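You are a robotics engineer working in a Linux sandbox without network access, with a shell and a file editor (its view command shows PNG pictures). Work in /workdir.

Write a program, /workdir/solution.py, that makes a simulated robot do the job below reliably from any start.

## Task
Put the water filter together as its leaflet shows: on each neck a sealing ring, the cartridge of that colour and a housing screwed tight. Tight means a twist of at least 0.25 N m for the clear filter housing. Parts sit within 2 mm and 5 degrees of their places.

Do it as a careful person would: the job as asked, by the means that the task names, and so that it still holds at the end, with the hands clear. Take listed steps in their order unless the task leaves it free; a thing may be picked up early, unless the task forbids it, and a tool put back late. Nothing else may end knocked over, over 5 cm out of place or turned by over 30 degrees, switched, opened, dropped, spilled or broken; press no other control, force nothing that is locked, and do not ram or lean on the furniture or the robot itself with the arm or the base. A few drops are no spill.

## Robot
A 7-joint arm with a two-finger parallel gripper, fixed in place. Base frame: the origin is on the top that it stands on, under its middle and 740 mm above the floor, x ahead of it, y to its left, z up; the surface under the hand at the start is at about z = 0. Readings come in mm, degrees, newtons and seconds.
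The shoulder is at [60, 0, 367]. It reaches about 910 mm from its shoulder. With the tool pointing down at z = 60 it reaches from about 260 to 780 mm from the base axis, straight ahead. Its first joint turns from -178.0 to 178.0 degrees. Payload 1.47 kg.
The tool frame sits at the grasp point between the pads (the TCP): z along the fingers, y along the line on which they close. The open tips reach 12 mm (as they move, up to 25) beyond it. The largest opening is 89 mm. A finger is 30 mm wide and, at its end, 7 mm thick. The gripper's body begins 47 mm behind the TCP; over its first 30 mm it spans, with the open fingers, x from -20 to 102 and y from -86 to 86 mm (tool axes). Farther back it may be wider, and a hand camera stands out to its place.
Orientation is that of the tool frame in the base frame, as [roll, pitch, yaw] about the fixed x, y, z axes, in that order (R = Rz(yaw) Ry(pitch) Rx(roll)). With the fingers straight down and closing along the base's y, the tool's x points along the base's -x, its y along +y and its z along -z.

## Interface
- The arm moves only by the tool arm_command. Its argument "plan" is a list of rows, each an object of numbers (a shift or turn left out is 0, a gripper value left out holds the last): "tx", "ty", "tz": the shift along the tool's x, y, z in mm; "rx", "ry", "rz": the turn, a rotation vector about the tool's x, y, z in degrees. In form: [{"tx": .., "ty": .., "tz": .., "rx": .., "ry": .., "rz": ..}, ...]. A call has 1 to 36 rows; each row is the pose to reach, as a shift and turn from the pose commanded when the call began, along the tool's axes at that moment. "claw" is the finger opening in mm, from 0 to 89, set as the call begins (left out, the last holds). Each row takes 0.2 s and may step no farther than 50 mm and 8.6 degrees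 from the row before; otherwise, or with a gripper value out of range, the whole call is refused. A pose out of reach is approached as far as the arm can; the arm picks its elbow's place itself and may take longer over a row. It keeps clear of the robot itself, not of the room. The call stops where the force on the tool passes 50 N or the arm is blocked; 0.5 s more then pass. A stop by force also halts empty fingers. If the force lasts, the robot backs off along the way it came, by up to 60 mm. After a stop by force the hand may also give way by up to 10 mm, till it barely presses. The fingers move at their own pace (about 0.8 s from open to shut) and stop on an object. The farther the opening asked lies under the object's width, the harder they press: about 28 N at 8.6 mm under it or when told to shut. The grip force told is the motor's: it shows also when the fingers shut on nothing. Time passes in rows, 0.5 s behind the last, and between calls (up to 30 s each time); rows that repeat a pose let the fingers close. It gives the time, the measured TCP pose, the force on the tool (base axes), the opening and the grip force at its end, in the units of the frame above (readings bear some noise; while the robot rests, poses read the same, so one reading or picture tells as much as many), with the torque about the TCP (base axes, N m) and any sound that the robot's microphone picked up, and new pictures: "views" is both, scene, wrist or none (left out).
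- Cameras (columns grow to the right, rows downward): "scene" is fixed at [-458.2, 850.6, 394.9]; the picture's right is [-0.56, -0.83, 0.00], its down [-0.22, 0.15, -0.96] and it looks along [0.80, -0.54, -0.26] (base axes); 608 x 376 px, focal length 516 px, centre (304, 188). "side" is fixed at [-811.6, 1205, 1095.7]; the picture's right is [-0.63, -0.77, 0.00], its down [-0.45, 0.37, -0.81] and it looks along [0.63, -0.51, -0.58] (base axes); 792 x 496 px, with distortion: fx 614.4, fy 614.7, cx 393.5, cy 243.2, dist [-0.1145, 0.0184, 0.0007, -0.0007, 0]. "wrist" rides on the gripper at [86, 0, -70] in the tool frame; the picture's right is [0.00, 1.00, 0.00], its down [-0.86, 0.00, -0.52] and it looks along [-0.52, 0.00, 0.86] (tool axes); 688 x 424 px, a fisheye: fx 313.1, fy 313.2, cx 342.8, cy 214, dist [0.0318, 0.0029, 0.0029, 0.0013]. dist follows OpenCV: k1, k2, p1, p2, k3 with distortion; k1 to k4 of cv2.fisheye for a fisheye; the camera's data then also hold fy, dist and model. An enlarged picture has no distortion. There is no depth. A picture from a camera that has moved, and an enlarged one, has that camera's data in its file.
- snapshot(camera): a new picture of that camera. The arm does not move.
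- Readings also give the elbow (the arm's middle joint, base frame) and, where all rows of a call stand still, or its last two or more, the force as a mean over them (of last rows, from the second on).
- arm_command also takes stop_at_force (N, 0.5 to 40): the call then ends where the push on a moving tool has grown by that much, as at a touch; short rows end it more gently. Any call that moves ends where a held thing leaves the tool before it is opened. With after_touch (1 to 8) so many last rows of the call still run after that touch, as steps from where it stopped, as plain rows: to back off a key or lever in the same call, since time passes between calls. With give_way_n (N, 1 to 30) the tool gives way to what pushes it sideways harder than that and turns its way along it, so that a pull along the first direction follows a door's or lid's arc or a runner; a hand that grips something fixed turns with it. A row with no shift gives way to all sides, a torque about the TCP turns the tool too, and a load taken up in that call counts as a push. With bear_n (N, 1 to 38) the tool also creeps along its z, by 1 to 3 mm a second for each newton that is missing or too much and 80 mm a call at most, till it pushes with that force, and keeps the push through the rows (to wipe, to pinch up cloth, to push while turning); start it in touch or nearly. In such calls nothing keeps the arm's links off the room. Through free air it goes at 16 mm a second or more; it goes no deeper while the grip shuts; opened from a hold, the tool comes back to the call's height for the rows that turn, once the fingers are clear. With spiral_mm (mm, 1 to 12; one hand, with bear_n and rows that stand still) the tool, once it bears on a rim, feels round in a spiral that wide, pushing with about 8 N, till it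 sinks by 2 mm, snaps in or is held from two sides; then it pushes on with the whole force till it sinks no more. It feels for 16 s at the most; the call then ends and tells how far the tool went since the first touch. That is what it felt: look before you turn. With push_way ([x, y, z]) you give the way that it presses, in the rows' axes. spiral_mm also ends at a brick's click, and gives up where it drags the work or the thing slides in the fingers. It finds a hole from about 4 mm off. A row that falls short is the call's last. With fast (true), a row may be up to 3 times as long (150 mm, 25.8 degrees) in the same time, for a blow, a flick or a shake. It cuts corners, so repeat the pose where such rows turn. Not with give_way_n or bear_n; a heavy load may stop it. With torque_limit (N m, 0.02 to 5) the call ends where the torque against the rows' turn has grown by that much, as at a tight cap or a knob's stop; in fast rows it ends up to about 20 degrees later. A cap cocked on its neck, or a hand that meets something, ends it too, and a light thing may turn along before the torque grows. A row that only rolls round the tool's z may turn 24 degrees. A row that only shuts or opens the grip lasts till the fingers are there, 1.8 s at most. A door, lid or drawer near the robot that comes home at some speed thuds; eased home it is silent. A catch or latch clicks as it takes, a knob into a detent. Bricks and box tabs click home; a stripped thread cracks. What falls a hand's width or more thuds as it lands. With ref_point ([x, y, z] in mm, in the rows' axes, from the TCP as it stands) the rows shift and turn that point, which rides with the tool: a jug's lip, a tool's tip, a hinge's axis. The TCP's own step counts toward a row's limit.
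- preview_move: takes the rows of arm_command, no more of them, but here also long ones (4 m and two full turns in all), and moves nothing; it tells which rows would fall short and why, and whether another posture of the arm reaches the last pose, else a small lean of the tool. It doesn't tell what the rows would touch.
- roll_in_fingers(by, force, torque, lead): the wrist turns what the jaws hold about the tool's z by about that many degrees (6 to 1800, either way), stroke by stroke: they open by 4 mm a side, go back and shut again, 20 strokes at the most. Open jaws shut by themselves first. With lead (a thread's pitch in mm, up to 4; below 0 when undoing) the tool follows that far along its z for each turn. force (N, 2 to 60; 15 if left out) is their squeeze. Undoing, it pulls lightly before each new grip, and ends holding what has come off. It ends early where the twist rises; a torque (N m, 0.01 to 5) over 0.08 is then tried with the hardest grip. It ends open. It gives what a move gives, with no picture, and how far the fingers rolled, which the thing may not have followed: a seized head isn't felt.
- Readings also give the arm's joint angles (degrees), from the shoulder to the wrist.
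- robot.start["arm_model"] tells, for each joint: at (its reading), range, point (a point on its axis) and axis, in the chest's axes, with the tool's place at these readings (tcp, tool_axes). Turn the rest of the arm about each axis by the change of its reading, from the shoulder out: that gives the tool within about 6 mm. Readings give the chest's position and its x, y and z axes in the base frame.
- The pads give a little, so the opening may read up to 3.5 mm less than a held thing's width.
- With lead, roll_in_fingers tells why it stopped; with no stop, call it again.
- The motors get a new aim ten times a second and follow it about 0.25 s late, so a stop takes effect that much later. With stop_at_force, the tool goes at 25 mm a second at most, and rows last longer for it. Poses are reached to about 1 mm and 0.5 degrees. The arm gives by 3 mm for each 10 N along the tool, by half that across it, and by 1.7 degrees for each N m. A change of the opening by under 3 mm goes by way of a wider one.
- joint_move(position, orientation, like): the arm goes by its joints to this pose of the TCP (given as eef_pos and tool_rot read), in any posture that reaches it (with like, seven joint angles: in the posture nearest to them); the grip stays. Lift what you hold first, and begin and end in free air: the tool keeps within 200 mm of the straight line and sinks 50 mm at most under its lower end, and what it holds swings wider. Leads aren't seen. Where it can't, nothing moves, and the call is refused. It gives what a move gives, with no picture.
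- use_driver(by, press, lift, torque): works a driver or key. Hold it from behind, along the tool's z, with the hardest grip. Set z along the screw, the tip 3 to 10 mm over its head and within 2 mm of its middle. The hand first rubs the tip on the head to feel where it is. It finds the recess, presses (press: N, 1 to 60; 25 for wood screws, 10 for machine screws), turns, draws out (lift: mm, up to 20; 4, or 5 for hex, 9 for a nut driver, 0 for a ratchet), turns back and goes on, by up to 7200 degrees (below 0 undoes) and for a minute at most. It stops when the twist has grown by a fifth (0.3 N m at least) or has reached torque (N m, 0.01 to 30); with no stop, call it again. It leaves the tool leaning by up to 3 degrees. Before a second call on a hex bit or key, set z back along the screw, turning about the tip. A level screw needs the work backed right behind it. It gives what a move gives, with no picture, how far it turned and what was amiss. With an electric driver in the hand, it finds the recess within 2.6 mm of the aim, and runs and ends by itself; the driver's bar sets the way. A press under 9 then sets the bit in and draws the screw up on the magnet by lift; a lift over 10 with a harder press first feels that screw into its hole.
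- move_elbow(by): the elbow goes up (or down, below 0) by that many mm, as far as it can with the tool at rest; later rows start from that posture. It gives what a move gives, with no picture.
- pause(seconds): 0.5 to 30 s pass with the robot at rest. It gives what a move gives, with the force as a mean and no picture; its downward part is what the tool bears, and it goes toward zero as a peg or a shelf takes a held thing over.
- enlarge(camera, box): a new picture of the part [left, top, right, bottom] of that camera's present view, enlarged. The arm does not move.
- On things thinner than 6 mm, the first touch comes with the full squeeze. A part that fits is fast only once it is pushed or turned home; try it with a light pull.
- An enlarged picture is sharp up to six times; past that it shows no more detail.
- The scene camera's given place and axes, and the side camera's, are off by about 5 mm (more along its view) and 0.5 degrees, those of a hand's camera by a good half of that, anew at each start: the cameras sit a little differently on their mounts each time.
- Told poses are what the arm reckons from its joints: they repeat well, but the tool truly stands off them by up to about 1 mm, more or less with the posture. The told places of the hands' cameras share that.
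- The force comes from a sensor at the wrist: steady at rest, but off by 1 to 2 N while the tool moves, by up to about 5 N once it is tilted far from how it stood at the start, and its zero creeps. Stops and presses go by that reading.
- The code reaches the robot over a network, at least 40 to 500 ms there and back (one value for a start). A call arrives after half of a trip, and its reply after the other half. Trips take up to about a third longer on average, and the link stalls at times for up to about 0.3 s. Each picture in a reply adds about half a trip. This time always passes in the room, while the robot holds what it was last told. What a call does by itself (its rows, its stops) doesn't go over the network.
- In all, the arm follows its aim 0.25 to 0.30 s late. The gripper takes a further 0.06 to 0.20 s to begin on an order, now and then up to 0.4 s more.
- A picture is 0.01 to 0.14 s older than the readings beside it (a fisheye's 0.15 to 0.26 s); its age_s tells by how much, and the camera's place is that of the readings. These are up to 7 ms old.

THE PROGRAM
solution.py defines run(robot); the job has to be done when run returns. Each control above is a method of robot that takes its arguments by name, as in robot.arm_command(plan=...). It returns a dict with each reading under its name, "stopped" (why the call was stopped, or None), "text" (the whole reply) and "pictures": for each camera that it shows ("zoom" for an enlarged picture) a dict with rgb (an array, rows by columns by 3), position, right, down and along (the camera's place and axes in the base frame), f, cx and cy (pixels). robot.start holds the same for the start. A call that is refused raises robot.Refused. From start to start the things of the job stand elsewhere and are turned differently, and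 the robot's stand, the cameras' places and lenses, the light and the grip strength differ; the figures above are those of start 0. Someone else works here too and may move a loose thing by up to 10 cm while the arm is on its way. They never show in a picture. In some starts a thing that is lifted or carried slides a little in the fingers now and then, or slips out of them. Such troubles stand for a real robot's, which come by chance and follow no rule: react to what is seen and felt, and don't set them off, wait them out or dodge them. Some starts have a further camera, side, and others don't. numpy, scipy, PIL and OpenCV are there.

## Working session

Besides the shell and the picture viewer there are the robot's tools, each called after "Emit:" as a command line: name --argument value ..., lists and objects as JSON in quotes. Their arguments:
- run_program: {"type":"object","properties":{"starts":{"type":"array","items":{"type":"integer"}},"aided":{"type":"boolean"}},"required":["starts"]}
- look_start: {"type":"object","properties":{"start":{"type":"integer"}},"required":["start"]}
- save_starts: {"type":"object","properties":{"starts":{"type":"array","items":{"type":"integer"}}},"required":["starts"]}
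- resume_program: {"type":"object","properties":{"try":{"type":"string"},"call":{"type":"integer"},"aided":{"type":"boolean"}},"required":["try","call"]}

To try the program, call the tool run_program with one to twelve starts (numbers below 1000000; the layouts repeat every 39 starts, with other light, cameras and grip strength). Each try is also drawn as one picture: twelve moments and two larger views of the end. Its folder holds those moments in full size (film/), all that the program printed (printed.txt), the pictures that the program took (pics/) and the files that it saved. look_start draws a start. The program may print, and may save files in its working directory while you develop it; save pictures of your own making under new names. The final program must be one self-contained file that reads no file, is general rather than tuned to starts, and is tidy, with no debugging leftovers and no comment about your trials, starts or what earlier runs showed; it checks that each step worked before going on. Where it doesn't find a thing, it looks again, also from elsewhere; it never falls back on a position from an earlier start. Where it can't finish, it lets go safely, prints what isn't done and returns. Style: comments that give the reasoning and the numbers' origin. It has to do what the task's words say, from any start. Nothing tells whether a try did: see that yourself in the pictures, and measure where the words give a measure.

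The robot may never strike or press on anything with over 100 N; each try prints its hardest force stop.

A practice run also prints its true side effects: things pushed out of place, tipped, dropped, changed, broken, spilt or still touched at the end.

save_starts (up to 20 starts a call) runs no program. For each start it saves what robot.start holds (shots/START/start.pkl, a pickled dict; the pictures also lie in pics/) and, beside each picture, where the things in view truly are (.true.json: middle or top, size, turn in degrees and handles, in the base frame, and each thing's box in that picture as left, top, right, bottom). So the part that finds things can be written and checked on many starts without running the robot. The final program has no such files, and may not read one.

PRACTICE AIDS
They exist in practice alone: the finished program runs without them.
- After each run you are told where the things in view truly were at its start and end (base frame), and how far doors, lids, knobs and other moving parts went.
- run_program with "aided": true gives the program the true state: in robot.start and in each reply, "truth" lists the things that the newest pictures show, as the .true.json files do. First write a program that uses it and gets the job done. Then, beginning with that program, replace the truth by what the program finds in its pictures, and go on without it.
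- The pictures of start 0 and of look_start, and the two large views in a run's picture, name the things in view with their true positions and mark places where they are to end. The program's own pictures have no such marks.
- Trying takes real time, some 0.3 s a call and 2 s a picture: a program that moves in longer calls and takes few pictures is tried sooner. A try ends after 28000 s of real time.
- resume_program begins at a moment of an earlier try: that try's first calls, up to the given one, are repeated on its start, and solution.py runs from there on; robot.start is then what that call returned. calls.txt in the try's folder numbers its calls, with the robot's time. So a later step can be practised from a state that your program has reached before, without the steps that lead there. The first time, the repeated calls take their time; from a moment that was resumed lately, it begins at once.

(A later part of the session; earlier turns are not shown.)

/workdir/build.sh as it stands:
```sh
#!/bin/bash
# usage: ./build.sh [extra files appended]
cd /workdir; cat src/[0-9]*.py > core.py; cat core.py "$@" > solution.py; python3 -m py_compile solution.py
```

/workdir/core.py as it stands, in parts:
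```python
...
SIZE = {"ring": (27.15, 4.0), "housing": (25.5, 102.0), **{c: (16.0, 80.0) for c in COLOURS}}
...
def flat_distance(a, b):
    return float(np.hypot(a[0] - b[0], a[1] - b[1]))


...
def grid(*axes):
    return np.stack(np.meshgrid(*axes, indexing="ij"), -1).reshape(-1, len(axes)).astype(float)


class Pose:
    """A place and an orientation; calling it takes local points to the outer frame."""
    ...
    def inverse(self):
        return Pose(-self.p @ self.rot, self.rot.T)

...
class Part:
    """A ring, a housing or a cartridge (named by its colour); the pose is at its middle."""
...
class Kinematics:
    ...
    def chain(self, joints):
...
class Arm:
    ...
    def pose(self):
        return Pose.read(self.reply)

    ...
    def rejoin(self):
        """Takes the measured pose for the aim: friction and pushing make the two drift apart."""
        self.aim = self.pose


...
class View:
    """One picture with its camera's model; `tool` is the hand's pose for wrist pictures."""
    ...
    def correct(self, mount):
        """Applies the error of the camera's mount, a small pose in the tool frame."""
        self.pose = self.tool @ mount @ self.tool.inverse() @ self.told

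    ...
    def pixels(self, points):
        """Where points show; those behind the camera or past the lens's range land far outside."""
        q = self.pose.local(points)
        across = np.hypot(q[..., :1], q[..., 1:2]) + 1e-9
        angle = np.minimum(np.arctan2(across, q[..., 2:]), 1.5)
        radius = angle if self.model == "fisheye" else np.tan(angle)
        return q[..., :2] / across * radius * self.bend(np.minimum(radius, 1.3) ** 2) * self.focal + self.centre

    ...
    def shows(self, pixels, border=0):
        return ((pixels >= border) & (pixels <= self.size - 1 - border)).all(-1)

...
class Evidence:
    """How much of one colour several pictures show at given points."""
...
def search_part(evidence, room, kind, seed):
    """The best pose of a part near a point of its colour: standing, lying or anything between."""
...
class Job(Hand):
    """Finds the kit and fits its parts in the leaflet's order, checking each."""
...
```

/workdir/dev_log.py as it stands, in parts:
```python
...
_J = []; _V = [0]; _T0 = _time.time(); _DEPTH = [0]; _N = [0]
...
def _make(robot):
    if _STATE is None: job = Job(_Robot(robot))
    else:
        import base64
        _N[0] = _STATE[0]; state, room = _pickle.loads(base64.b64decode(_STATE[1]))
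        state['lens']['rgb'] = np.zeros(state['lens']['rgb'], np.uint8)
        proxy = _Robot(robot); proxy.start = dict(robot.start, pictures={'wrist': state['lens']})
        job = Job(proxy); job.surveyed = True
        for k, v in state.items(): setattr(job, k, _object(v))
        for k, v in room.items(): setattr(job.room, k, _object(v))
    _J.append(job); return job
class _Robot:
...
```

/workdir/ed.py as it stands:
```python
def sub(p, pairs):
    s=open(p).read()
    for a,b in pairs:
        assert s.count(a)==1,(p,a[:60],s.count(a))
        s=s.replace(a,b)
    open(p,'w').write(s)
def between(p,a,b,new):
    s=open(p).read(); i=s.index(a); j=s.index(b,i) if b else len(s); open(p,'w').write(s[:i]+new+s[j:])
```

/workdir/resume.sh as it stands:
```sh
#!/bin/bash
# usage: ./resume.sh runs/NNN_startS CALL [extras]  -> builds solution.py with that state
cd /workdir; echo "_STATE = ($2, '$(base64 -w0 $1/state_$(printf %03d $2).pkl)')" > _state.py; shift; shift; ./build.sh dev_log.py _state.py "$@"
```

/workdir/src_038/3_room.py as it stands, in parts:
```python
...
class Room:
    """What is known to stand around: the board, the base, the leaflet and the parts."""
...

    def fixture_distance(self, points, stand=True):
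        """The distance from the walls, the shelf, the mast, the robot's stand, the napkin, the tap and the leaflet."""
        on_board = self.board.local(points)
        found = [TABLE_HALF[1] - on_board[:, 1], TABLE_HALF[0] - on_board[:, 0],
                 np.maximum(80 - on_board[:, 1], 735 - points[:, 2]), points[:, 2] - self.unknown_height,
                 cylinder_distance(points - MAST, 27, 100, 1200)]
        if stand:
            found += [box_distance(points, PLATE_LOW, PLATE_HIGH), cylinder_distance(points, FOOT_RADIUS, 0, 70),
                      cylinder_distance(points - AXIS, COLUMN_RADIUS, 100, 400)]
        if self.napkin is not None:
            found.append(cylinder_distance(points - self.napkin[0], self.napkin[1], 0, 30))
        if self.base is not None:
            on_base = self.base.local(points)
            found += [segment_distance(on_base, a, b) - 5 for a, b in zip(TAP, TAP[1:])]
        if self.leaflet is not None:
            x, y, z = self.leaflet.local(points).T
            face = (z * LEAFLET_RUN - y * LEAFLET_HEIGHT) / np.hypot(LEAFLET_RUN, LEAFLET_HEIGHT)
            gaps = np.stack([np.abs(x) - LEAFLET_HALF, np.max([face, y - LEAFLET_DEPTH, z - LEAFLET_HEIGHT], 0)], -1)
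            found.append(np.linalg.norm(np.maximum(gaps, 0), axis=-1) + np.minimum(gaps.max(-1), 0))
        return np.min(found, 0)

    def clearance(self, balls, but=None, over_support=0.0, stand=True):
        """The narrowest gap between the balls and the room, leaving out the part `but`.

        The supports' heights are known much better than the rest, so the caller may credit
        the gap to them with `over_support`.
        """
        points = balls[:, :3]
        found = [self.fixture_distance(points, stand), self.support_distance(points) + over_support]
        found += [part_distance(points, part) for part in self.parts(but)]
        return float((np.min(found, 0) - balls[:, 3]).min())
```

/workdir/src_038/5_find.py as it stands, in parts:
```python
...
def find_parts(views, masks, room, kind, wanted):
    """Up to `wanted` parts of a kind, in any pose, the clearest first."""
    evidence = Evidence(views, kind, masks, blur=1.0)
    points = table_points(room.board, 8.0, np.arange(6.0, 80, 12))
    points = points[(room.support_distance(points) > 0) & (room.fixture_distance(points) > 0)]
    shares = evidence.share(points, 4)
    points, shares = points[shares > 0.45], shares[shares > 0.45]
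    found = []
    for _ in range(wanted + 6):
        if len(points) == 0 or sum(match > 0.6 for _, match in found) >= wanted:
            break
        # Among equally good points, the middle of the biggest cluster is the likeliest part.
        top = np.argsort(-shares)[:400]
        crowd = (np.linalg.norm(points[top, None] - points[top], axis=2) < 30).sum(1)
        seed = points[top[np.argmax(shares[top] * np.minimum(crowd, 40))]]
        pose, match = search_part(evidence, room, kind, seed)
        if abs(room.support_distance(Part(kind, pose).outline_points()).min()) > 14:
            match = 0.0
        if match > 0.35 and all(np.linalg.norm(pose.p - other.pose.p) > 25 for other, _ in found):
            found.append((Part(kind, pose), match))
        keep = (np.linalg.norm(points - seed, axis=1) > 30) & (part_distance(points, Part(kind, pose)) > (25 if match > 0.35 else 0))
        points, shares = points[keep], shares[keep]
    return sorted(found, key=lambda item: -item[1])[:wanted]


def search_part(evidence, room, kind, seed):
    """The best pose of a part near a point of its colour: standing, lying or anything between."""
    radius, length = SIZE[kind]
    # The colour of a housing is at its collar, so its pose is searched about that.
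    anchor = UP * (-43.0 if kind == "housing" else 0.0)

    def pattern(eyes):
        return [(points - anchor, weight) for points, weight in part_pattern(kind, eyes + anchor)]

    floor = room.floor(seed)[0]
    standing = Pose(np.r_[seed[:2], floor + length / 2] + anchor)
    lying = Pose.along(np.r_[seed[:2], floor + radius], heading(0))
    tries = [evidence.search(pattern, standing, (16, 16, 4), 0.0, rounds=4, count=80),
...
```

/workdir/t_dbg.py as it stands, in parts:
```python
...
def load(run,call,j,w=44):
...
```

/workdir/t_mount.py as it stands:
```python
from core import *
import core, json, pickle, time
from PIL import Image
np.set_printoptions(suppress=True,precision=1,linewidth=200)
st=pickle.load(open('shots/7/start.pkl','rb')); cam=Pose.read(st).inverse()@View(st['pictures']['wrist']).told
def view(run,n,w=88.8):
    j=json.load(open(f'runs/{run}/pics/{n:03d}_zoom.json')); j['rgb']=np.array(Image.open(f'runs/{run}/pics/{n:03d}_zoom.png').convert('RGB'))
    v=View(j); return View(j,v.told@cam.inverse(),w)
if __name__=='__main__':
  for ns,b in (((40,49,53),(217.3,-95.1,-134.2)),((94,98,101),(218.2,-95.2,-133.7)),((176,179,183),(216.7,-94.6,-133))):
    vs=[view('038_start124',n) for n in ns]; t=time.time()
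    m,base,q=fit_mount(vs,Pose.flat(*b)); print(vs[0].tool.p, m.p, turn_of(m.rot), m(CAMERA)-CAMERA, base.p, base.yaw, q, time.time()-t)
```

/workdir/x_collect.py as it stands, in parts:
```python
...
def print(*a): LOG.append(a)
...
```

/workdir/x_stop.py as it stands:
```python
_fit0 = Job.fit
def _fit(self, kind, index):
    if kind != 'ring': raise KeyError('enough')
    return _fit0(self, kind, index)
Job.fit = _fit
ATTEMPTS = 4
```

```bash
cd /workdir && cut -c1-220 runs/040_start142/log.txt | head -40; cat runs/040_start142/calls.txt | tail -12
```

```text
 493   720    2 >fit (ring, 2)
 493   720    2  >examine (ring@[ 495.3 -150.6   18.8]/[-23.  12.  51.])
 493   720    7   travel  -> None | P[297.6 -64.3 173.7]/y112.8/l15 w88.4 F [-0.4 -0.3  0.6] J [  14.  -25.  -40.  164.   -7.   46. -130.] None
 493   720   13   travel  -> None | P[297.6 -64.3 173.7]/y112.8/l15 w88.4 F [-0.4 -0.3  0.6] J [  14.  -25.  -40.  164.   -7.   46. -130.] None
 493   720   13  !examine Trouble("the camera can't get to the ring")
 493   720   13 !fit Trouble("the camera can't get to the ring")
 493   720   13 >let_go ()
 495   733   24 >survey ()
 495   733   29  travel  -> None | P[301.9 -75.7 222.3]/y112.8/l15 w88.4 F [-0.4 -0.1  0.2] J [  11.  -32.  -37.  159.   -9.   58. -128.] None
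 495   733   34  travel  -> None | P[301.9 -75.7 222.3]/y112.8/l15 w88.4 F [-0.4 -0.1  0.2] J [  11.  -32.  -37.  159.   -9.   58. -128.] None
 495   733   38  travel  -> None | P[301.9 -75.7 222.3]/y112.8/l15 w88.4 F [-0.4 -0.1  0.2] J [  11.  -32.  -37.  159.   -9.   58. -128.] None
 495   733   42  travel  -> None | P[301.9 -75.7 222.3]/y112.8/l15 w88.4 F [-0.4 -0.1  0.2] J [  11.  -32.  -37.  159.   -9.   58. -128.] None
 495   733   46  travel  -> None | P[301.9 -75.7 222.3]/y112.8/l15 w88.4 F [-0.4 -0.1  0.2] J [  11.  -32.  -37.  159.   -9.   58. -128.] None
 495   733   50  travel  -> None | P[301.9 -75.7 222.3]/y112.8/l15 w88.4 F [-0.4 -0.1  0.2] J [  11.  -32.  -37.  159.   -9.   58. -128.] None
 495   733   55  travel  -> None | P[301.9 -75.7 222.3]/y112.8/l15 w88.4 F [-0.4 -0.1  0.2] J [  11.  -32.  -37.  159.   -9.   58. -128.] None
 495   733   60  travel  -> None | P[301.9 -75.7 222.3]/y112.8/l15 w88.4 F [-0.4 -0.1  0.2] J [  11.  -32.  -37.  159.   -9.   58. -128.] None
 495   733   60 !survey Trouble('the arm finds no way to look round')
 495   733   60 >let_go ()
 497   765   84 >survey ()
 497   765   89  travel  -> None | P[307.  -88.2 270.1]/y112.8/l15 w88.4 F [-0.5 -0.1  0.5] J [  10.  -35.  -35.  152.   -9.   68. -127.] None
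 497   765   91  travel  -> None | P[307.  -88.2 270.1]/y112.8/l15 w88.4 F [-0.5 -0.1  0.5] J [  10.  -35.  -35.  152.   -9.   68. -127.] None
 497   765   95  travel  -> None | P[307.  -88.2 270.1]/y112.8/l15 w88.4 F [-0.5 -0.1  0.5] J [  10.  -35.  -35.  152.   -9.   68. -127.] None
 497   765   99  travel  -> None | P[307.  -88.2 270.1]/y112.8/l15 w88.4 F [-0.5 -0.1  0.5] J [  10.  -35.  -35.  152.   -9.   68. -127.] None
 497   765  103  travel  -> None | P[307.  -88.2 270.1]/y112.8/l15 w88.4 F [-0.5 -0.1  0.5] J [  10.  -35.  -35.  152.   -9.   68. -127.] None
 497   765  114  travel  -> None | P[307.  -88.2 270.1]/y112.8/l15 w88.4 F [-0.5 -0.1  0.5] J [  10.  -35.  -35.  152.   -9.   68. -127.] None
 497   765  119  travel  -> None | P[307.  -88.2 270.1]/y112.8/l15 w88.4 F [-0.5 -0.1  0.5] J [  10.  -35.  -35.  152.   -9.   68. -127.] None
 497   765  125  travel  -> None | P[307.  -88.2 270.1]/y112.8/l15 w88.4 F [-0.5 -0.1  0.5] J [  10.  -35.  -35.  152.   -9.   68. -127.] None
 497   765  130  travel  -> None | P[307.  -88.2 270.1]/y112.8/l15 w88.4 F [-0.5 -0.1  0.5] J [  10.  -35.  -35.  152.   -9.   68. -127.] None
 497   765  134  travel  -> None | P[307.  -88.2 270.1]/y112.8/l15 w88.4 F [-0.5 -0.1  0.5] J [  10.  -35.  -35.  152.   -9.   68. -127.] None
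 497   765  139  travel  -> None | P[307.  -88.2 270.1]/y112.8/l15 w88.4 F [-0.5 -0.1  0.5] J [  10.  -35.  -35.  152.   -9.   68. -127.] None
 497   765  143  travel  -> None | P[307.  -88.2 270.1]/y112.8/l15 w88.4 F [-0.5 -0.1  0.5] J [  10.  -35.  -35.  152.   -9.   68. -127.] None
 497   765  146  travel  -> None | P[307.  -88.2 270.1]/y112.8/l15 w88.4 F [-0.5 -0.1  0.5] J [  10.  -35.  -35.  152.   -9.   68. -127.] None
 497   765  151  travel  -> None | P[307.  -88.2 270.1]/y112.8/l15 w88.4 F [-0.5 -0.1  0.5] J [  10.  -35.  -35.  152.   -9.   68. -127.] None
 497   765  156  travel  -> None | P[307.  -88.2 270.1]/y112.8/l15 w88.4 F [-0.5 -0.1  0.5] J [  10.  -35.  -35.  152.   -9.   68. -127.] None
 497   765  160  travel  -> None | P[307.  -88.2 270.1]/y112.8/l15 w88.4 F [-0.5 -0.1  0.5] J [  10.  -35.  -35.  152.   -9.   68. -127.] None
 497   765  160 !survey Trouble('the arm finds no way to look round')
 497   765  160 >let_go ()
 499   797  184 >survey ()
 499   797  190  travel  -> None | P[ 312.4 -100.1  318.7]/y112.8/l15 w88.4 F [-0.4  0.   0.4] J [  10.  -36.  -34.  145.   -8.   77. -127.] None
 499   797  192  travel  -> None | P[ 312.4 -100.1  318.7]/y112.8/l15 w88.4 F [-0.4  0.   0.4] J [  10.  -36.  -34.  145.   -8.   77. -127.] None
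491 714.5 s preview_move
492 719.1 s arm_command
493 719.6 s enlarge
494 731.0 s preview_move
495 733.0 s arm_command
496 763.2 s preview_move
497 765.0 s arm_command
498 795.2 s preview_move
499 797.1 s arm_command
500 827.2 s preview_move
501 829.1 s arm_command
502 830.2 s arm_command
```

View /workdir/runs/040_start142/film.png

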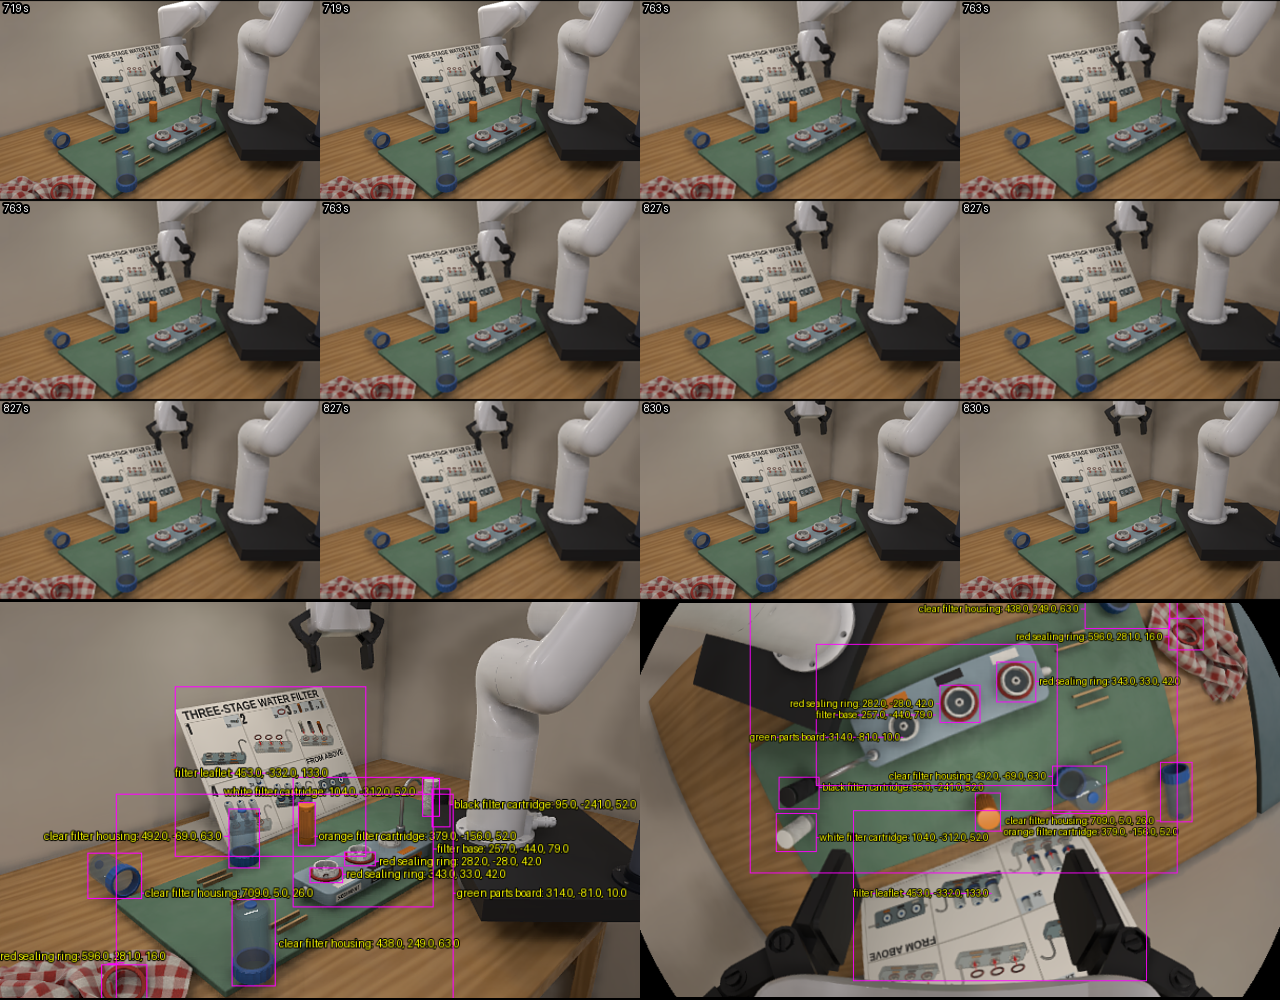

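```bash
cd /workdir && python3 - <<'EOF'
from ed import sub
sub('dev_log.py',[("        job = Job(proxy); job.surveyed = True\n","        job = Job(proxy); job.surveyed = True\n        K = job.kinematics; print('model at', K.at, 'now', job.joints); K.tool = Pose(); K.tool = K.chain(job.joints)[2].inverse() @ job.pose; K.stretched = K.chain(np.zeros(7))\n"),
("    _J.append(job); return job","    job.rejoin(); _J.append(job); return job")])
EOF
./resume.sh runs/038_start142 493 x_stop.py
```

```text
(no output)
```

Emit:
resume_program --try "038_start142" --call 493

```text
start 142: the program ran to its end; ended at 1103 s after 263 calls; force stops 0; side effects: none; picture: runs/041_start142/film.png
truly, at the start (base frame, mm): red sealing ring middle [399.0, 139.0, 22.0], turned 45.0 degrees; white filter cartridge middle [104.0, -312.0, 52.0], turned -85.0 degrees; red sealing ring middle [466.0, 71.0, 22.0], turned 45.0 degrees; black filter cartridge middle [95.0, -241.0, 52.0], turned -145.0 degrees; red sealing ring middle [533.0, 4.0, 22.0], turned 45.0 degrees; orange filter cartridge middle [379.0, -156.0, 52.0], turned -69.0 degrees; clear filter housing middle [438.0, 249.0, 63.0], turned -21.0 degrees; clear filter housing middle [492.0, -69.0, 63.0], turned -144.0 degrees; clear filter housing middle [709.0, 5.0, 26.0], turned -140.0 degrees; green parts board middle [314.0, -81.0, 10.0], turned -135.0 degrees; filter base middle [257.0, -44.0, 79.0], turned -135.0 degrees; filter leaflet middle [453.0, -332.0, 133.0], turned -133.0 degrees
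truly, at the end (base frame, mm): red sealing ring middle [343.0, 33.0, 42.0], turned -135.0 degrees; white filter cartridge middle [104.0, -312.0, 52.0], turned -85.0 degrees; red sealing ring middle [596.0, 281.0, 16.0], turned -62.0 degrees; black filter cartridge middle [95.0, -241.0, 52.0], turned -145.0 degrees; red sealing ring middle [282.0, -28.0, 42.0], turned -2.0 degrees; orange filter cartridge middle [379.0, -156.0, 52.0], turned -69.0 degrees; clear filter housing middle [438.0, 249.0, 63.0], turned -21.0 degrees; clear filter housing middle [492.0, -69.0, 63.0], turned -144.0 degrees; clear filter housing middle [709.0, 5.0, 26.0], turned -140.0 degrees; red napkin middle [666.0, 295.0, 14.0], its own corners [[728.0, 288.0, 1.0], [729.0, 212.0, 1.0], [564.0, 254.0, 8.0], [681.0, 425.0, 1.0]], 36% lying open
model at [-98.  -53.6  73.  130.6  51.9  78.  129.8] now [  13.6  -24.6  -40.   163.8   -7.3   46.4 -129.7]
Looking again, because the ring is not where it was seen
Looking again, because the ring is not where it was seen
Looking again, because there is no way to grip the ring
Looking again, because there is no way to grip the ring
Not done: the cartridge of neck 1 from the inlet
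Not done: the housing of neck 1 from the inlet
Not done: the cartridge of neck 2 from the inlet
Not done: the housing of neck 2 from the inlet
Not done: the ring of neck 3 from the inlet
Not done: the cartridge of neck 3 from the inlet
Not done: the housing of neck 3 from the inlet
```

```bash
cd /workdir; grep -v "pic \|travel\|REFUSED\|joint_move\|fit_part" runs/041_start142/log.txt | grep -v "housing@\|white@\|black@\|orange@" | cut -c1-220 | head -70; ls runs/041_start142/pics | grep zoom.png | tr '\n' ' '
```

```text
 493   720    2 >fit (ring, 2)
 493   720    2  >examine (ring@[ 495.3 -150.6   18.8]/[-23.  12.  51.])
 499   728   16   measure_part (ring@[ 513.8 -143.4  -19.4]/[-39.  40.  14.], 0.52)
 505   741   35   measure_part (ring@[ 509.  -173.4   32.1]/[-40.  41.   2.], 0.54)
 505   741   35  !examine Trouble('the ring is not where it was seen')
 505   741   35 !fit Trouble('the ring is not where it was seen')
 505   741   35 >let_go ()
 507   746   39 >survey ()
 531   771   86  find_leaflet  -> P[ 386.2 -269.1    0. ]/y-132.9/l0
 531   771   86  find_napkin  -> ([649.  292.2   0. ], 127.49)
 531   771   86  find_base  -> P[283.8 -27.9   0. ]/y-134.5/l0
 540   789  109  fit_base  -> (P[281.9 -28.4  -0.1]/y-135.3/l0, 0.98)
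 540   789  111  find_parts  -> ((ring@[343.6  34.2  40.9]/[-4. -3. 57.], 0.71), (ring@[283.7 -27.7  40.5]/[-3. -1. 57.], 0.55), (ring@[571.9 249.3  34.9]/[ 44. -36.   1.], 0.41))
 571   834  180  find_parts  -> ((ring@[343.3  33.4  39.4]/[-6. -3. 57.], 0.62), (ring@[594.4 327.1   1.5]/[12.  2. 56.], 0.51), (ring@[664.9 359.3  -5.5]/[-1. -4. 57.], 0.38))
 571   834  183 >fit (ring, 2)
 571   834  183  >examine (ring@[594.4 327.1   1.5]/[12.  2. 56.])
 583   858  209   measure_part (ring@[597.8 328.5   7.6]/[30. -3. 49.], 0.36)
 583   858  209  !examine Trouble('the ring is not where it was seen')
 583   858  209 !fit Trouble('the ring is not where it was seen')
 583   858  209 >let_go ()
 585   862  214 >survey ()
 645   929  314  find_leaflet  -> P[ 385. -270.    0.]/y-132.8/l0
 645   929  314  find_napkin  -> ([648.3 293.    0. ], 125.11)
 645   929  315  find_base  -> P[283.  -27.4   0. ]/y-134.6/l0
 654   948  337  fit_base  -> (P[281.9 -28.2  -0.1]/y-135.2/l0, 0.98)
 654   948  341  find_parts  -> ((ring@[343.4  33.8  40.6]/[  4.   3. -57.], 0.61), (ring@[594.5 324.3   3.5]/[ 8. -2. 57.], 0.54), (ring@[665.5 358.5  -4.4]/[ 5. -2. 57.], 0.37))
 654   948  346 >fit (ring, 2)
 654   948  346  >examine (ring@[594.5 324.3   3.5]/[ 8. -2. 57.])
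 660   966  364   measure_part (ring@[596.5 280.2  16.7]/[-25.  18.  48.], 0.99)
 666   974  380   measure_part (ring@[596.7 279.8  16.5]/[-25.  18.  48.], 0.98)
 666   974  380  >take (ring@[596.7 279.8  16.5]/[-25.  18.  48.])
 667   976  383   claw (24.00) -> None | P[594.4 273.2 141.3]/y72.6/l0 w23.6 F [-0.3 -0.1  0.5] J [ 52.  42. -30.  94.  26.  51. -62.] None
 667   976  383  take  -> False
 667   976  383  >take (ring@[596.7 279.8  16.5]/[-25.  18.  48.])
 667   976  383  take  -> False
 667   976  383  >take (ring@[596.7 279.8  16.5]/[-25.  18.  48.])
 667   976  383  take  -> False
 667   976  383  >take (ring@[596.7 279.8  16.5]/[-25.  18.  48.])
 667   976  384  take  -> False
 667   976  384 !fit Trouble('there is no way to grip the ring')
 667   976  384 >let_go ()
 669   980  388 >survey ()
 672   985  392  claw (89.00) -> None | P[454.6 257.7 314.5]/y33.1/l20 w88.8 F [0.  0.  0.1] J [ 74. -14. -40. 138. -17.  34.  13.] None
 731  1051  487  find_leaflet  -> P[ 383.7 -271.5    0. ]/y-132.7/l0
 731  1051  487  find_napkin  -> ([648.3 293.    0. ], 125.27)
 731  1051  488  find_base  -> P[282.8 -27.6   0. ]/y-134.8/l0
 740  1069  509  fit_base  -> (P[281.9 -28.2  -0.1]/y-135.2/l0, 0.98)
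 740  1069  514  find_parts  -> ((ring@[283.4 -27.7  41.1]/[-3. -3. 57.], 0.63), (ring@[583.1 258.7  25.6]/[57. -3. -0.], 0.49), (ring@[665.5 358.4  -6.8]/[-1. -6. 57.], 0.39))
 740  1069  517 >fit (ring, 2)
 740  1069  517  >examine (ring@[583.1 258.7  25.6]/[57. -3. -0.])
 746  1087  538   measure_part (ring@[596.4 280.1  15.9]/[ 25. -18. -49.], 0.96)
 752  1094  549   measure_part (ring@[596.5 280.   16.5]/[ 25. -18. -48.], 0.96)
 752  1094  549  >take (ring@[596.5 280.   16.5]/[-25.  18.  48.])
 753  1097  551   claw (24.00) -> None | P[589.2 281.9 141. ]/y-17.4/l0 w23.6 F [-0.4  0.   0.4] J [ 14.  39.  16.  95. -13.  48.  54.] None
 753  1097  551  take  -> False
 753  1097  551  >take (ring@[596.5 280.   16.5]/[-25.  18.  48.])
 753  1097  551  take  -> False
 753  1097  551  >take (ring@[596.5 280.   16.5]/[-25.  18.  48.])
 753  1097  552  take  -> False
 753  1097  552  >take (ring@[596.5 280.   16.5]/[-25.  18.  48.])
 753  1097  552  take  -> False
 753  1097  553 !fit Trouble('there is no way to grip the ring')
 753  1097  553 >let_go ()
 756  1103  558 end ((ring), (ring), ())
545_zoom.png 548_zoom.png 551_zoom.png 554_zoom.png 557_zoom.png 587_zoom.png 590_zoom.png 593_zoom.png 635_zoom.png 638_zoom.png 705_zoom.png 708_zoom.png 711_zoom.png 714_zoom.png 717_zoom.png 720_zoom.png 723_zoom.png 793_zoom.png 796_zoom.png 799_zoom.png 802_zoom.png 805_zoom.png 808_zoom.png 811_zoom.png 
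```

View /workdir/runs/041_start142/pics/720_zoom.png

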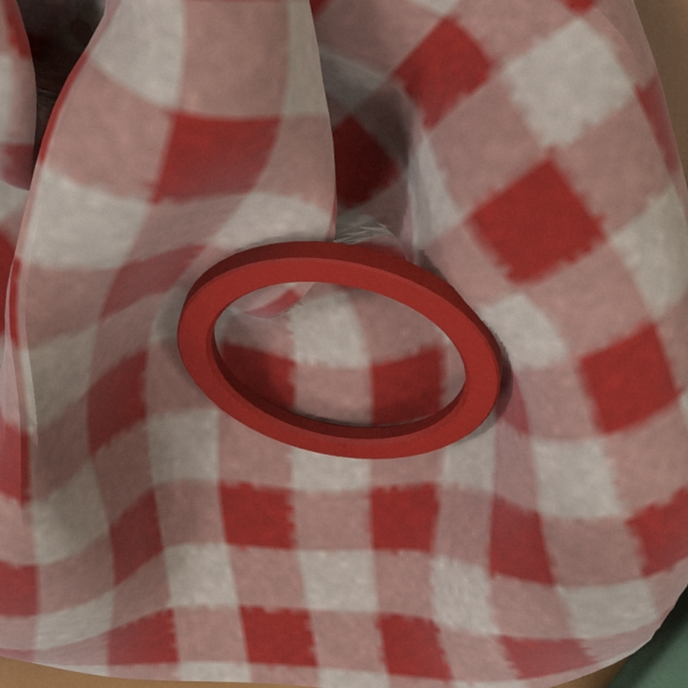

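```bash
cd /workdir && ls runs/041_start142/pics | grep wrist.png | tr '\n' ' '; ls runs/041_start142/*.pkl; grep "travel" runs/041_start142/log.txt | sed -n 5,14p | cut -c1-150
```

```text
562_wrist.png 565_wrist.png 568_wrist.png 572_wrist.png 575_wrist.png 578_wrist.png 581_wrist.png 584_wrist.png 597_wrist.png 600_wrist.png 603_wrist.png 606_wrist.png 609_wrist.png 619_wrist.png 622_wrist.png 625_wrist.png 643_wrist.png 646_wrist.png 649_wrist.png 652_wrist.png 655_wrist.png 658_wrist.png 661_wrist.png 664_wrist.png 668_wrist.png 676_wrist.png 679_wrist.png 689_wrist.png 692_wrist.png 695_wrist.png 698_wrist.png 701_wrist.png 730_wrist.png 734_wrist.png 737_wrist.png 740_wrist.png 743_wrist.png 746_wrist.png 749_wrist.png 758_wrist.png 761_wrist.png 764_wrist.png 767_wrist.png 777_wrist.png 780_wrist.png 784_wrist.png 787_wrist.png 790_wrist.png runs/041_start142/state_493.pkl
runs/041_start142/state_571.pkl
runs/041_start142/state_654.pkl
runs/041_start142/state_740.pkl
 509   750   42  travel  -> P[455.2 257.1 314.6]/y33.0/l20 | P[457.2 256.9 315.2]/y33.0/l20 w88.4 F [-0.5 -0.2  0.4] J [ 13. -11.  19. 138.   7.  33. 
 512   753   47  travel  -> P[633.1  90.3 314.6]/y8.9/l20 | P[632.5  89.5 314.1]/y9.0/l20 w88.4 F [-0.5 -0.3  0.5] J [  1.   9.   9. 116.  -2.  36.   
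 515   756   54  travel  -> P[435.4 -53.2 314.6]/y-8.1/l20 | P[434.4 -52.5 314.6]/y-8.2/l20 w88.4 F [-0.2  0.1  0.6] J [ -8. -31.  -0. 154.  -0.  37. 
 518   759   58  travel  -> P[374.4  93.4 314.9]/y16.6/l5 | P[373.5  93.9 315.3]/y16.4/l5 w88.4 F [-0.7 -0.3  0.6] J [  8. -32.   8. 149.   5.  58.  -
 521   762   64  travel  -> P[ 295.4 -228.5  293.7]/y-44.1/l10 | P[ 294.3 -228.3  294.9]/y-44.3/l10 w88.4 F [-0.3  0.   0.6] J [-24. -18. -18. 138.  -
 524   765   69  travel  -> P[ 327.6 -309.2  314.9]/y-49.1/l5 | P[ 327.9 -309.1  316.5]/y-49.3/l5 w88.4 F [-0.4  0.1  0.3] J [-27. -16. -21. 135.  -7.
 527   768   75  travel  -> P[ 131.  -453.3  314.9]/y-81.1/l5 | P[ 130.3 -453.7  315.9]/y-81.0/l5 w88.4 F [-0.6 -0.2  0.1] J [-41.  -6. -39. 126.  -5.
 530   771   81  travel  -> P[ -49.7 -388.3  293.7]/y-105.8/l10 | P[ -49.5 -388.   294.8]/y-105.8/l10 w88.4 F [-0.1 -0.3  0.3] J [-53.  -5. -52. 124. 
 533   778   95  travel  -> P[305.4   2.4 173.4]/y-127.3/l15 | P[304.9   2.4 173.1]/y-127.2/l15 w88.4 F [-0.2 -0.1  0.4] J [-10. -20.  20. 164.  -5.  
 536   784  101  travel  -> P[309.9 -32.  176.3]/y-7.3/l15 | P[309.6 -31.9 175.5]/y-7.3/l15 w88.4 F [-0.3  0.1  0.3] J [  3. -15. -10. 158.  -3.  51. 
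```

```bash
cd /workdir && export OMP_NUM_THREADS=1 && cat > t_nap.py <<'EOF'
from t_mount import *
from t_dbg import load
np.set_printoptions(suppress=True,precision=1,linewidth=200)
job=load('041_start142',654,[0,-10,0,130,0,50,0]); room=job.room
state=pickle.load(open('runs/041_start142/state_654.pkl','rb'))[0]; mount=Pose(*state['mount'][1:]); gain=state['gain']
def wv(n,name='wrist'):
    j=json.load(open(f'runs/041_start142/pics/{n:03d}_{name}.json')); j['rgb']=np.array(Image.open(f'runs/041_start142/pics/{n:03d}_{name}.png').convert('RGB'))
    v=View(j); v=View(j,v.told@cam.inverse(),88.8); v.correct(mount); v.gain=gain; return v
for ns in ((562,565,568,572,575,578,581,584,597,600,603,606,609,619,622,625),(643,646,649,652,655,658,661,664,668,676,679,689,692,695,698,701)):
    vs=[wv(n) for n in ns]; mid,rad=room.napkin
    vs=sorted((v for v in vs if v.shows(v.pixels(mid),30)),key=lambda v:np.linalg.norm(v.pose.p-mid))[:4]; print([round(np.linalg.norm(v.pose.p-mid)) for v in vs])
    ev=Evidence(vs,'ring',blur=1.0); seeds=grid(*[np.arange(-rad,rad,35)]*2,[15]); seeds=mid+seeds[np.hypot(*seeds[:,:2].T)<rad]; t=time.time()
    F=sorted((search_part(ev,room,'ring',s) for s in seeds),key=lambda f:-f[1]); print(len(seeds),time.time()-t)
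    for p,m in F[:8]: print('  ',p.p,p.z*57,round(m,2))
EOF
python3 t_nap.py
```

```text
[440, 457, 461, 488]
39 2.581690788269043
   [597.5 280.8  15.8] [ 23.8 -16.  -49.2] 0.7
   [597.3 280.6  15.5] [-24.7  16.7  48.6] 0.7
   [597.9 281.3  16.1] [-23.3  17.   49.1] 0.7
   [597.7 281.4  15.5] [-23.8  17.   48.9] 0.69
   [600.1 279.1   7.2] [-2.3  5.9 56.6] 0.53
   [600.7 278.8   6.3] [-4.4  3.9 56.7] 0.53
   [600.5 278.6   5.6] [ 2.   5.7 56.7] 0.53
   [599.5 273.8  22.8] [-30.9  47.9  -0.3] 0.36
[439, 458, 461, 489]
39 2.573068618774414
   [597.6 281.4  16.5] [ 24.3 -17.1 -48.6] 0.7
   [597.4 281.1  16.1] [ 24.3 -17.1 -48.7] 0.7
   [597.5 281.1  16.9] [ 25.6 -15.8 -48.4] 0.69
   [597.3 281.1  16. ] [-23.4  17.5  48.9] 0.69
   [600.1 279.1   7.9] [-3.4  4.6 56.7] 0.53
   [600.4 278.9   7.4] [ 0.9  6.8 56.6] 0.53
   [600.6 279.    6.2] [ 1.6  7.4 56.5] 0.53
   [599.8 279.1   7.5] [-4.7  6.6 56.4] 0.53
```

```bash
cd /workdir && export OMP_NUM_THREADS=1 && python3 - <<'EOF'
from ed import sub
sub('src/3_room.py', [
("def fixture_distance(self, points, stand=True):", "def fixture_distance(self, points, stand=True, napkin=True):"),
("        if self.napkin is not None:\n            found.append(cyl", "        if napkin and self.napkin is not None:\n            found.append(cyl"),
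("""        found = [self.fixture_distance(points, stand), self""",
"""        # The napkin gives way, so it does not bar the grip on a part that has fallen on it.
        on_napkin = but is not None and self.napkin is not None and flat_distance(but.pose.p, self.napkin[0]) < self.napkin[1]
        found = [self.fixture_distance(points, stand, not on_napkin), self"""),
])
sub('src/5_find.py', [
("""        points, shares = points[keep], shares[keep]
    return sorted(found, key=lambda item: -item[1])[:wanted]
""", """        points, shares = points[keep], shares[keep]
    if room.napkin is not None and sum(match > 0.6 for _, match in found) < wanted:
        part, match = search_napkin(views, room, kind)
        if match > 0.55:
            found = [(part, match)] + [item for item in found if np.linalg.norm(item[0].pose.p - part.pose.p) > 25]
    return sorted(found, key=lambda item: -item[1])[:wanted]


def search_napkin(views, room, kind):
    \"\"\"The best match for a part that may have fallen on the napkin. The checks have the parts' colours, so all of it is searched.\"\"\"
    middle, radius = room.napkin
    evidence = Evidence(sorted(views, key=lambda view: np.linalg.norm(view.pixels(middle) - view.centre))[:4], kind, blur=1.0)
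    seeds = grid(*[np.arange(-radius, radius, 35)] * 2, [15])
    pose, match = max((search_part(evidence, room, kind, middle + seed) for seed in seeds if np.hypot(*seed[:2]) < radius), key=lambda item: item[1])
    return Part(kind, pose), match
"""),
])
EOF
./build.sh; cat > t_nap2.py <<'EOF'
from t_mount import *
import glob,sys,os
np.set_printoptions(suppress=True,precision=1,linewidth=200)
def ob(o):
    if isinstance(o, tuple) and isinstance(o[0], str) and o[0] in 'PT': return Pose(o[1], o[2]) if o[0] == 'P' else Part(o[1], ob(o[2]))
    if isinstance(o, list): return [ob(x) for x in o]
    return o
for run in sys.argv[1:]:
    f=sorted(glob.glob(run+'/state_*.pkl'))[0 if '041' not in run else 2]; state,r=pickle.load(open(f,'rb')); room=Room()
    for k,v in r.items(): setattr(room,k,ob(v))
    if room.napkin is None: print(run,'no napkin'); continue
    vs=[]
    for p in sorted(glob.glob(run+'/pics/*_wrist.json'))[1:9] if '041' not in run else sorted(glob.glob(run+'/pics/*_wrist.json'))[16:32]:
        j=json.load(open(p)); j['rgb']=np.array(Image.open(p[:-4]+'png').convert('RGB'))
        v=View(j); v=View(j,v.told@cam.inverse(),88.8); v.correct(ob(state['mount'])); v.gain=state['gain']; vs.append(v)
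    out=[]
    for kind in SIZE:
        p,m=search_napkin(vs,room,kind); out.append('%s %.2f(%d)'%(kind,m,flat_distance(p.pose.p,room.napkin[0])))
    print(run[5:],'r%.0f'%room.napkin[1],'nearest part %.0f'%min(flat_distance(p.pose.p,room.napkin[0]) for p in room.loose),*out,flush=True)
EOF
(timeout 560 python3 t_nap2.py runs/041_start142 runs/038_start* > o1.txt 2>&1 & timeout 560 python3 t_nap2.py runs/037_start* runs/034_start* > o2.txt 2>&1; wait); cat o1.txt o2.txt
```

```text
041_start142 r125 nearest part 62 ring 0.70(51) housing 0.27(150) white 0.48(107) black 0.45(126) orange 0.06(99)
038_start118 r124 nearest part 214 ring 0.31(40) housing 0.25(192) white 0.49(52) black 0.46(145) orange 0.04(91)
038_start121 r128 nearest part 223 ring 0.32(91) housing 0.28(104) white 0.63(123) black 0.71(155) orange 0.00(108)
038_start123 r125 nearest part 191 ring 0.31(50) housing 0.34(170) white 0.53(98) black 0.45(109) orange 0.02(95)
038_start124 r126 nearest part 248 ring 0.32(41) housing 0.32(189) white 0.52(34) black 0.48(110) orange 0.04(105)
038_start128 r129 nearest part 226 ring 0.32(85) housing 0.30(204) white 0.52(157) black 0.73(158) orange 0.22(123)
038_start131 r130 nearest part 210 ring 0.32(67) housing 0.36(187) white 0.63(132) black 0.43(175) orange 0.04(101)
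038_start134 r125 nearest part 287 ring 0.35(94) housing 0.27(156) white 0.52(84) black 0.46(97) orange 0.03(123)
038_start140 r127 nearest part 233 ring 0.36(119) housing 0.30(206) white 0.69(133) black 0.52(92) orange 0.00(106)
038_start142 r125 nearest part 208 ring 0.32(43) housing 0.26(191) white 0.49(35) black 0.44(136) orange 0.06(106)
038_start143 r123 nearest part 195 ring 0.32(37) housing 0.29(160) white 0.56(103) black 0.62(129) orange 0.00(102)
038_start146 r131 nearest part 270 ring 0.31(54) housing 0.25(182) white 0.53(133) black 0.45(98) orange 0.03(109)
038_start149 r131 nearest part 206 ring 0.31(88) housing 0.34(160) white 0.53(115) black 0.47(121) orange 0.10(124)
037_start48 r133 nearest part 184 ring 0.34(98) housing 0.71(184) white 0.63(129) black 0.71(135) orange 0.00(115)
037_start63 r129 nearest part 231 ring 0.31(36) housing 0.30(207) white 0.49(115) black 0.44(131) orange 0.08(125)
037_start66 r130 nearest part 205 ring 0.33(107) housing 0.32(182) white 0.54(20) black 0.44(98) orange 0.05(97)
037_start72 r128 nearest part 296 ring 0.33(123) housing 0.27(211) white 0.50(125) black 0.73(144) orange 0.06(115)
037_start80 r127 nearest part 235 ring 0.31(89) housing 0.26(226) white 0.51(95) black 0.52(129) orange 0.02(138)
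037_start83 r130 nearest part 186 ring 0.32(100) housing 0.65(184) white 0.54(86) black 0.58(132) orange 0.00(112)
037_start90 r130 nearest part 203 ring 0.32(80) housing 0.33(146) white 0.53(137) black 0.43(128) orange 0.17(129)
037_start94 r130 nearest part 193 ring 0.32(87) housing 0.73(193) white 0.52(36) black 0.46(131) orange 0.10(114)
034_start41 r130 nearest part 238 ring 0.36(44) housing 0.34(170) white 0.61(127) black 0.73(117) orange 0.16(108)
034_start44 r129 nearest part 186 ring 0.35(111) housing 0.64(186) white 0.62(122) black 0.67(131) orange 0.00(51)
034_start55 r126 nearest part 190 ring 0.32(69) housing 0.32(132) white 0.52(26) black 0.48(121) orange 0.00(109)
034_start60 r133 nearest part 274 ring 0.29(93) housing 0.23(208) white 0.50(94) black 0.45(120) orange 0.00(118)
034_start70 r135 nearest part 214 ring 0.37(126) housing 0.73(214) white 0.60(130) black 0.71(137) orange 0.08(73)
034_start77 r129 nearest part 208 ring 0.39(99) housing 0.34(173) white 0.65(134) black 0.73(125) orange 0.00(110)
```

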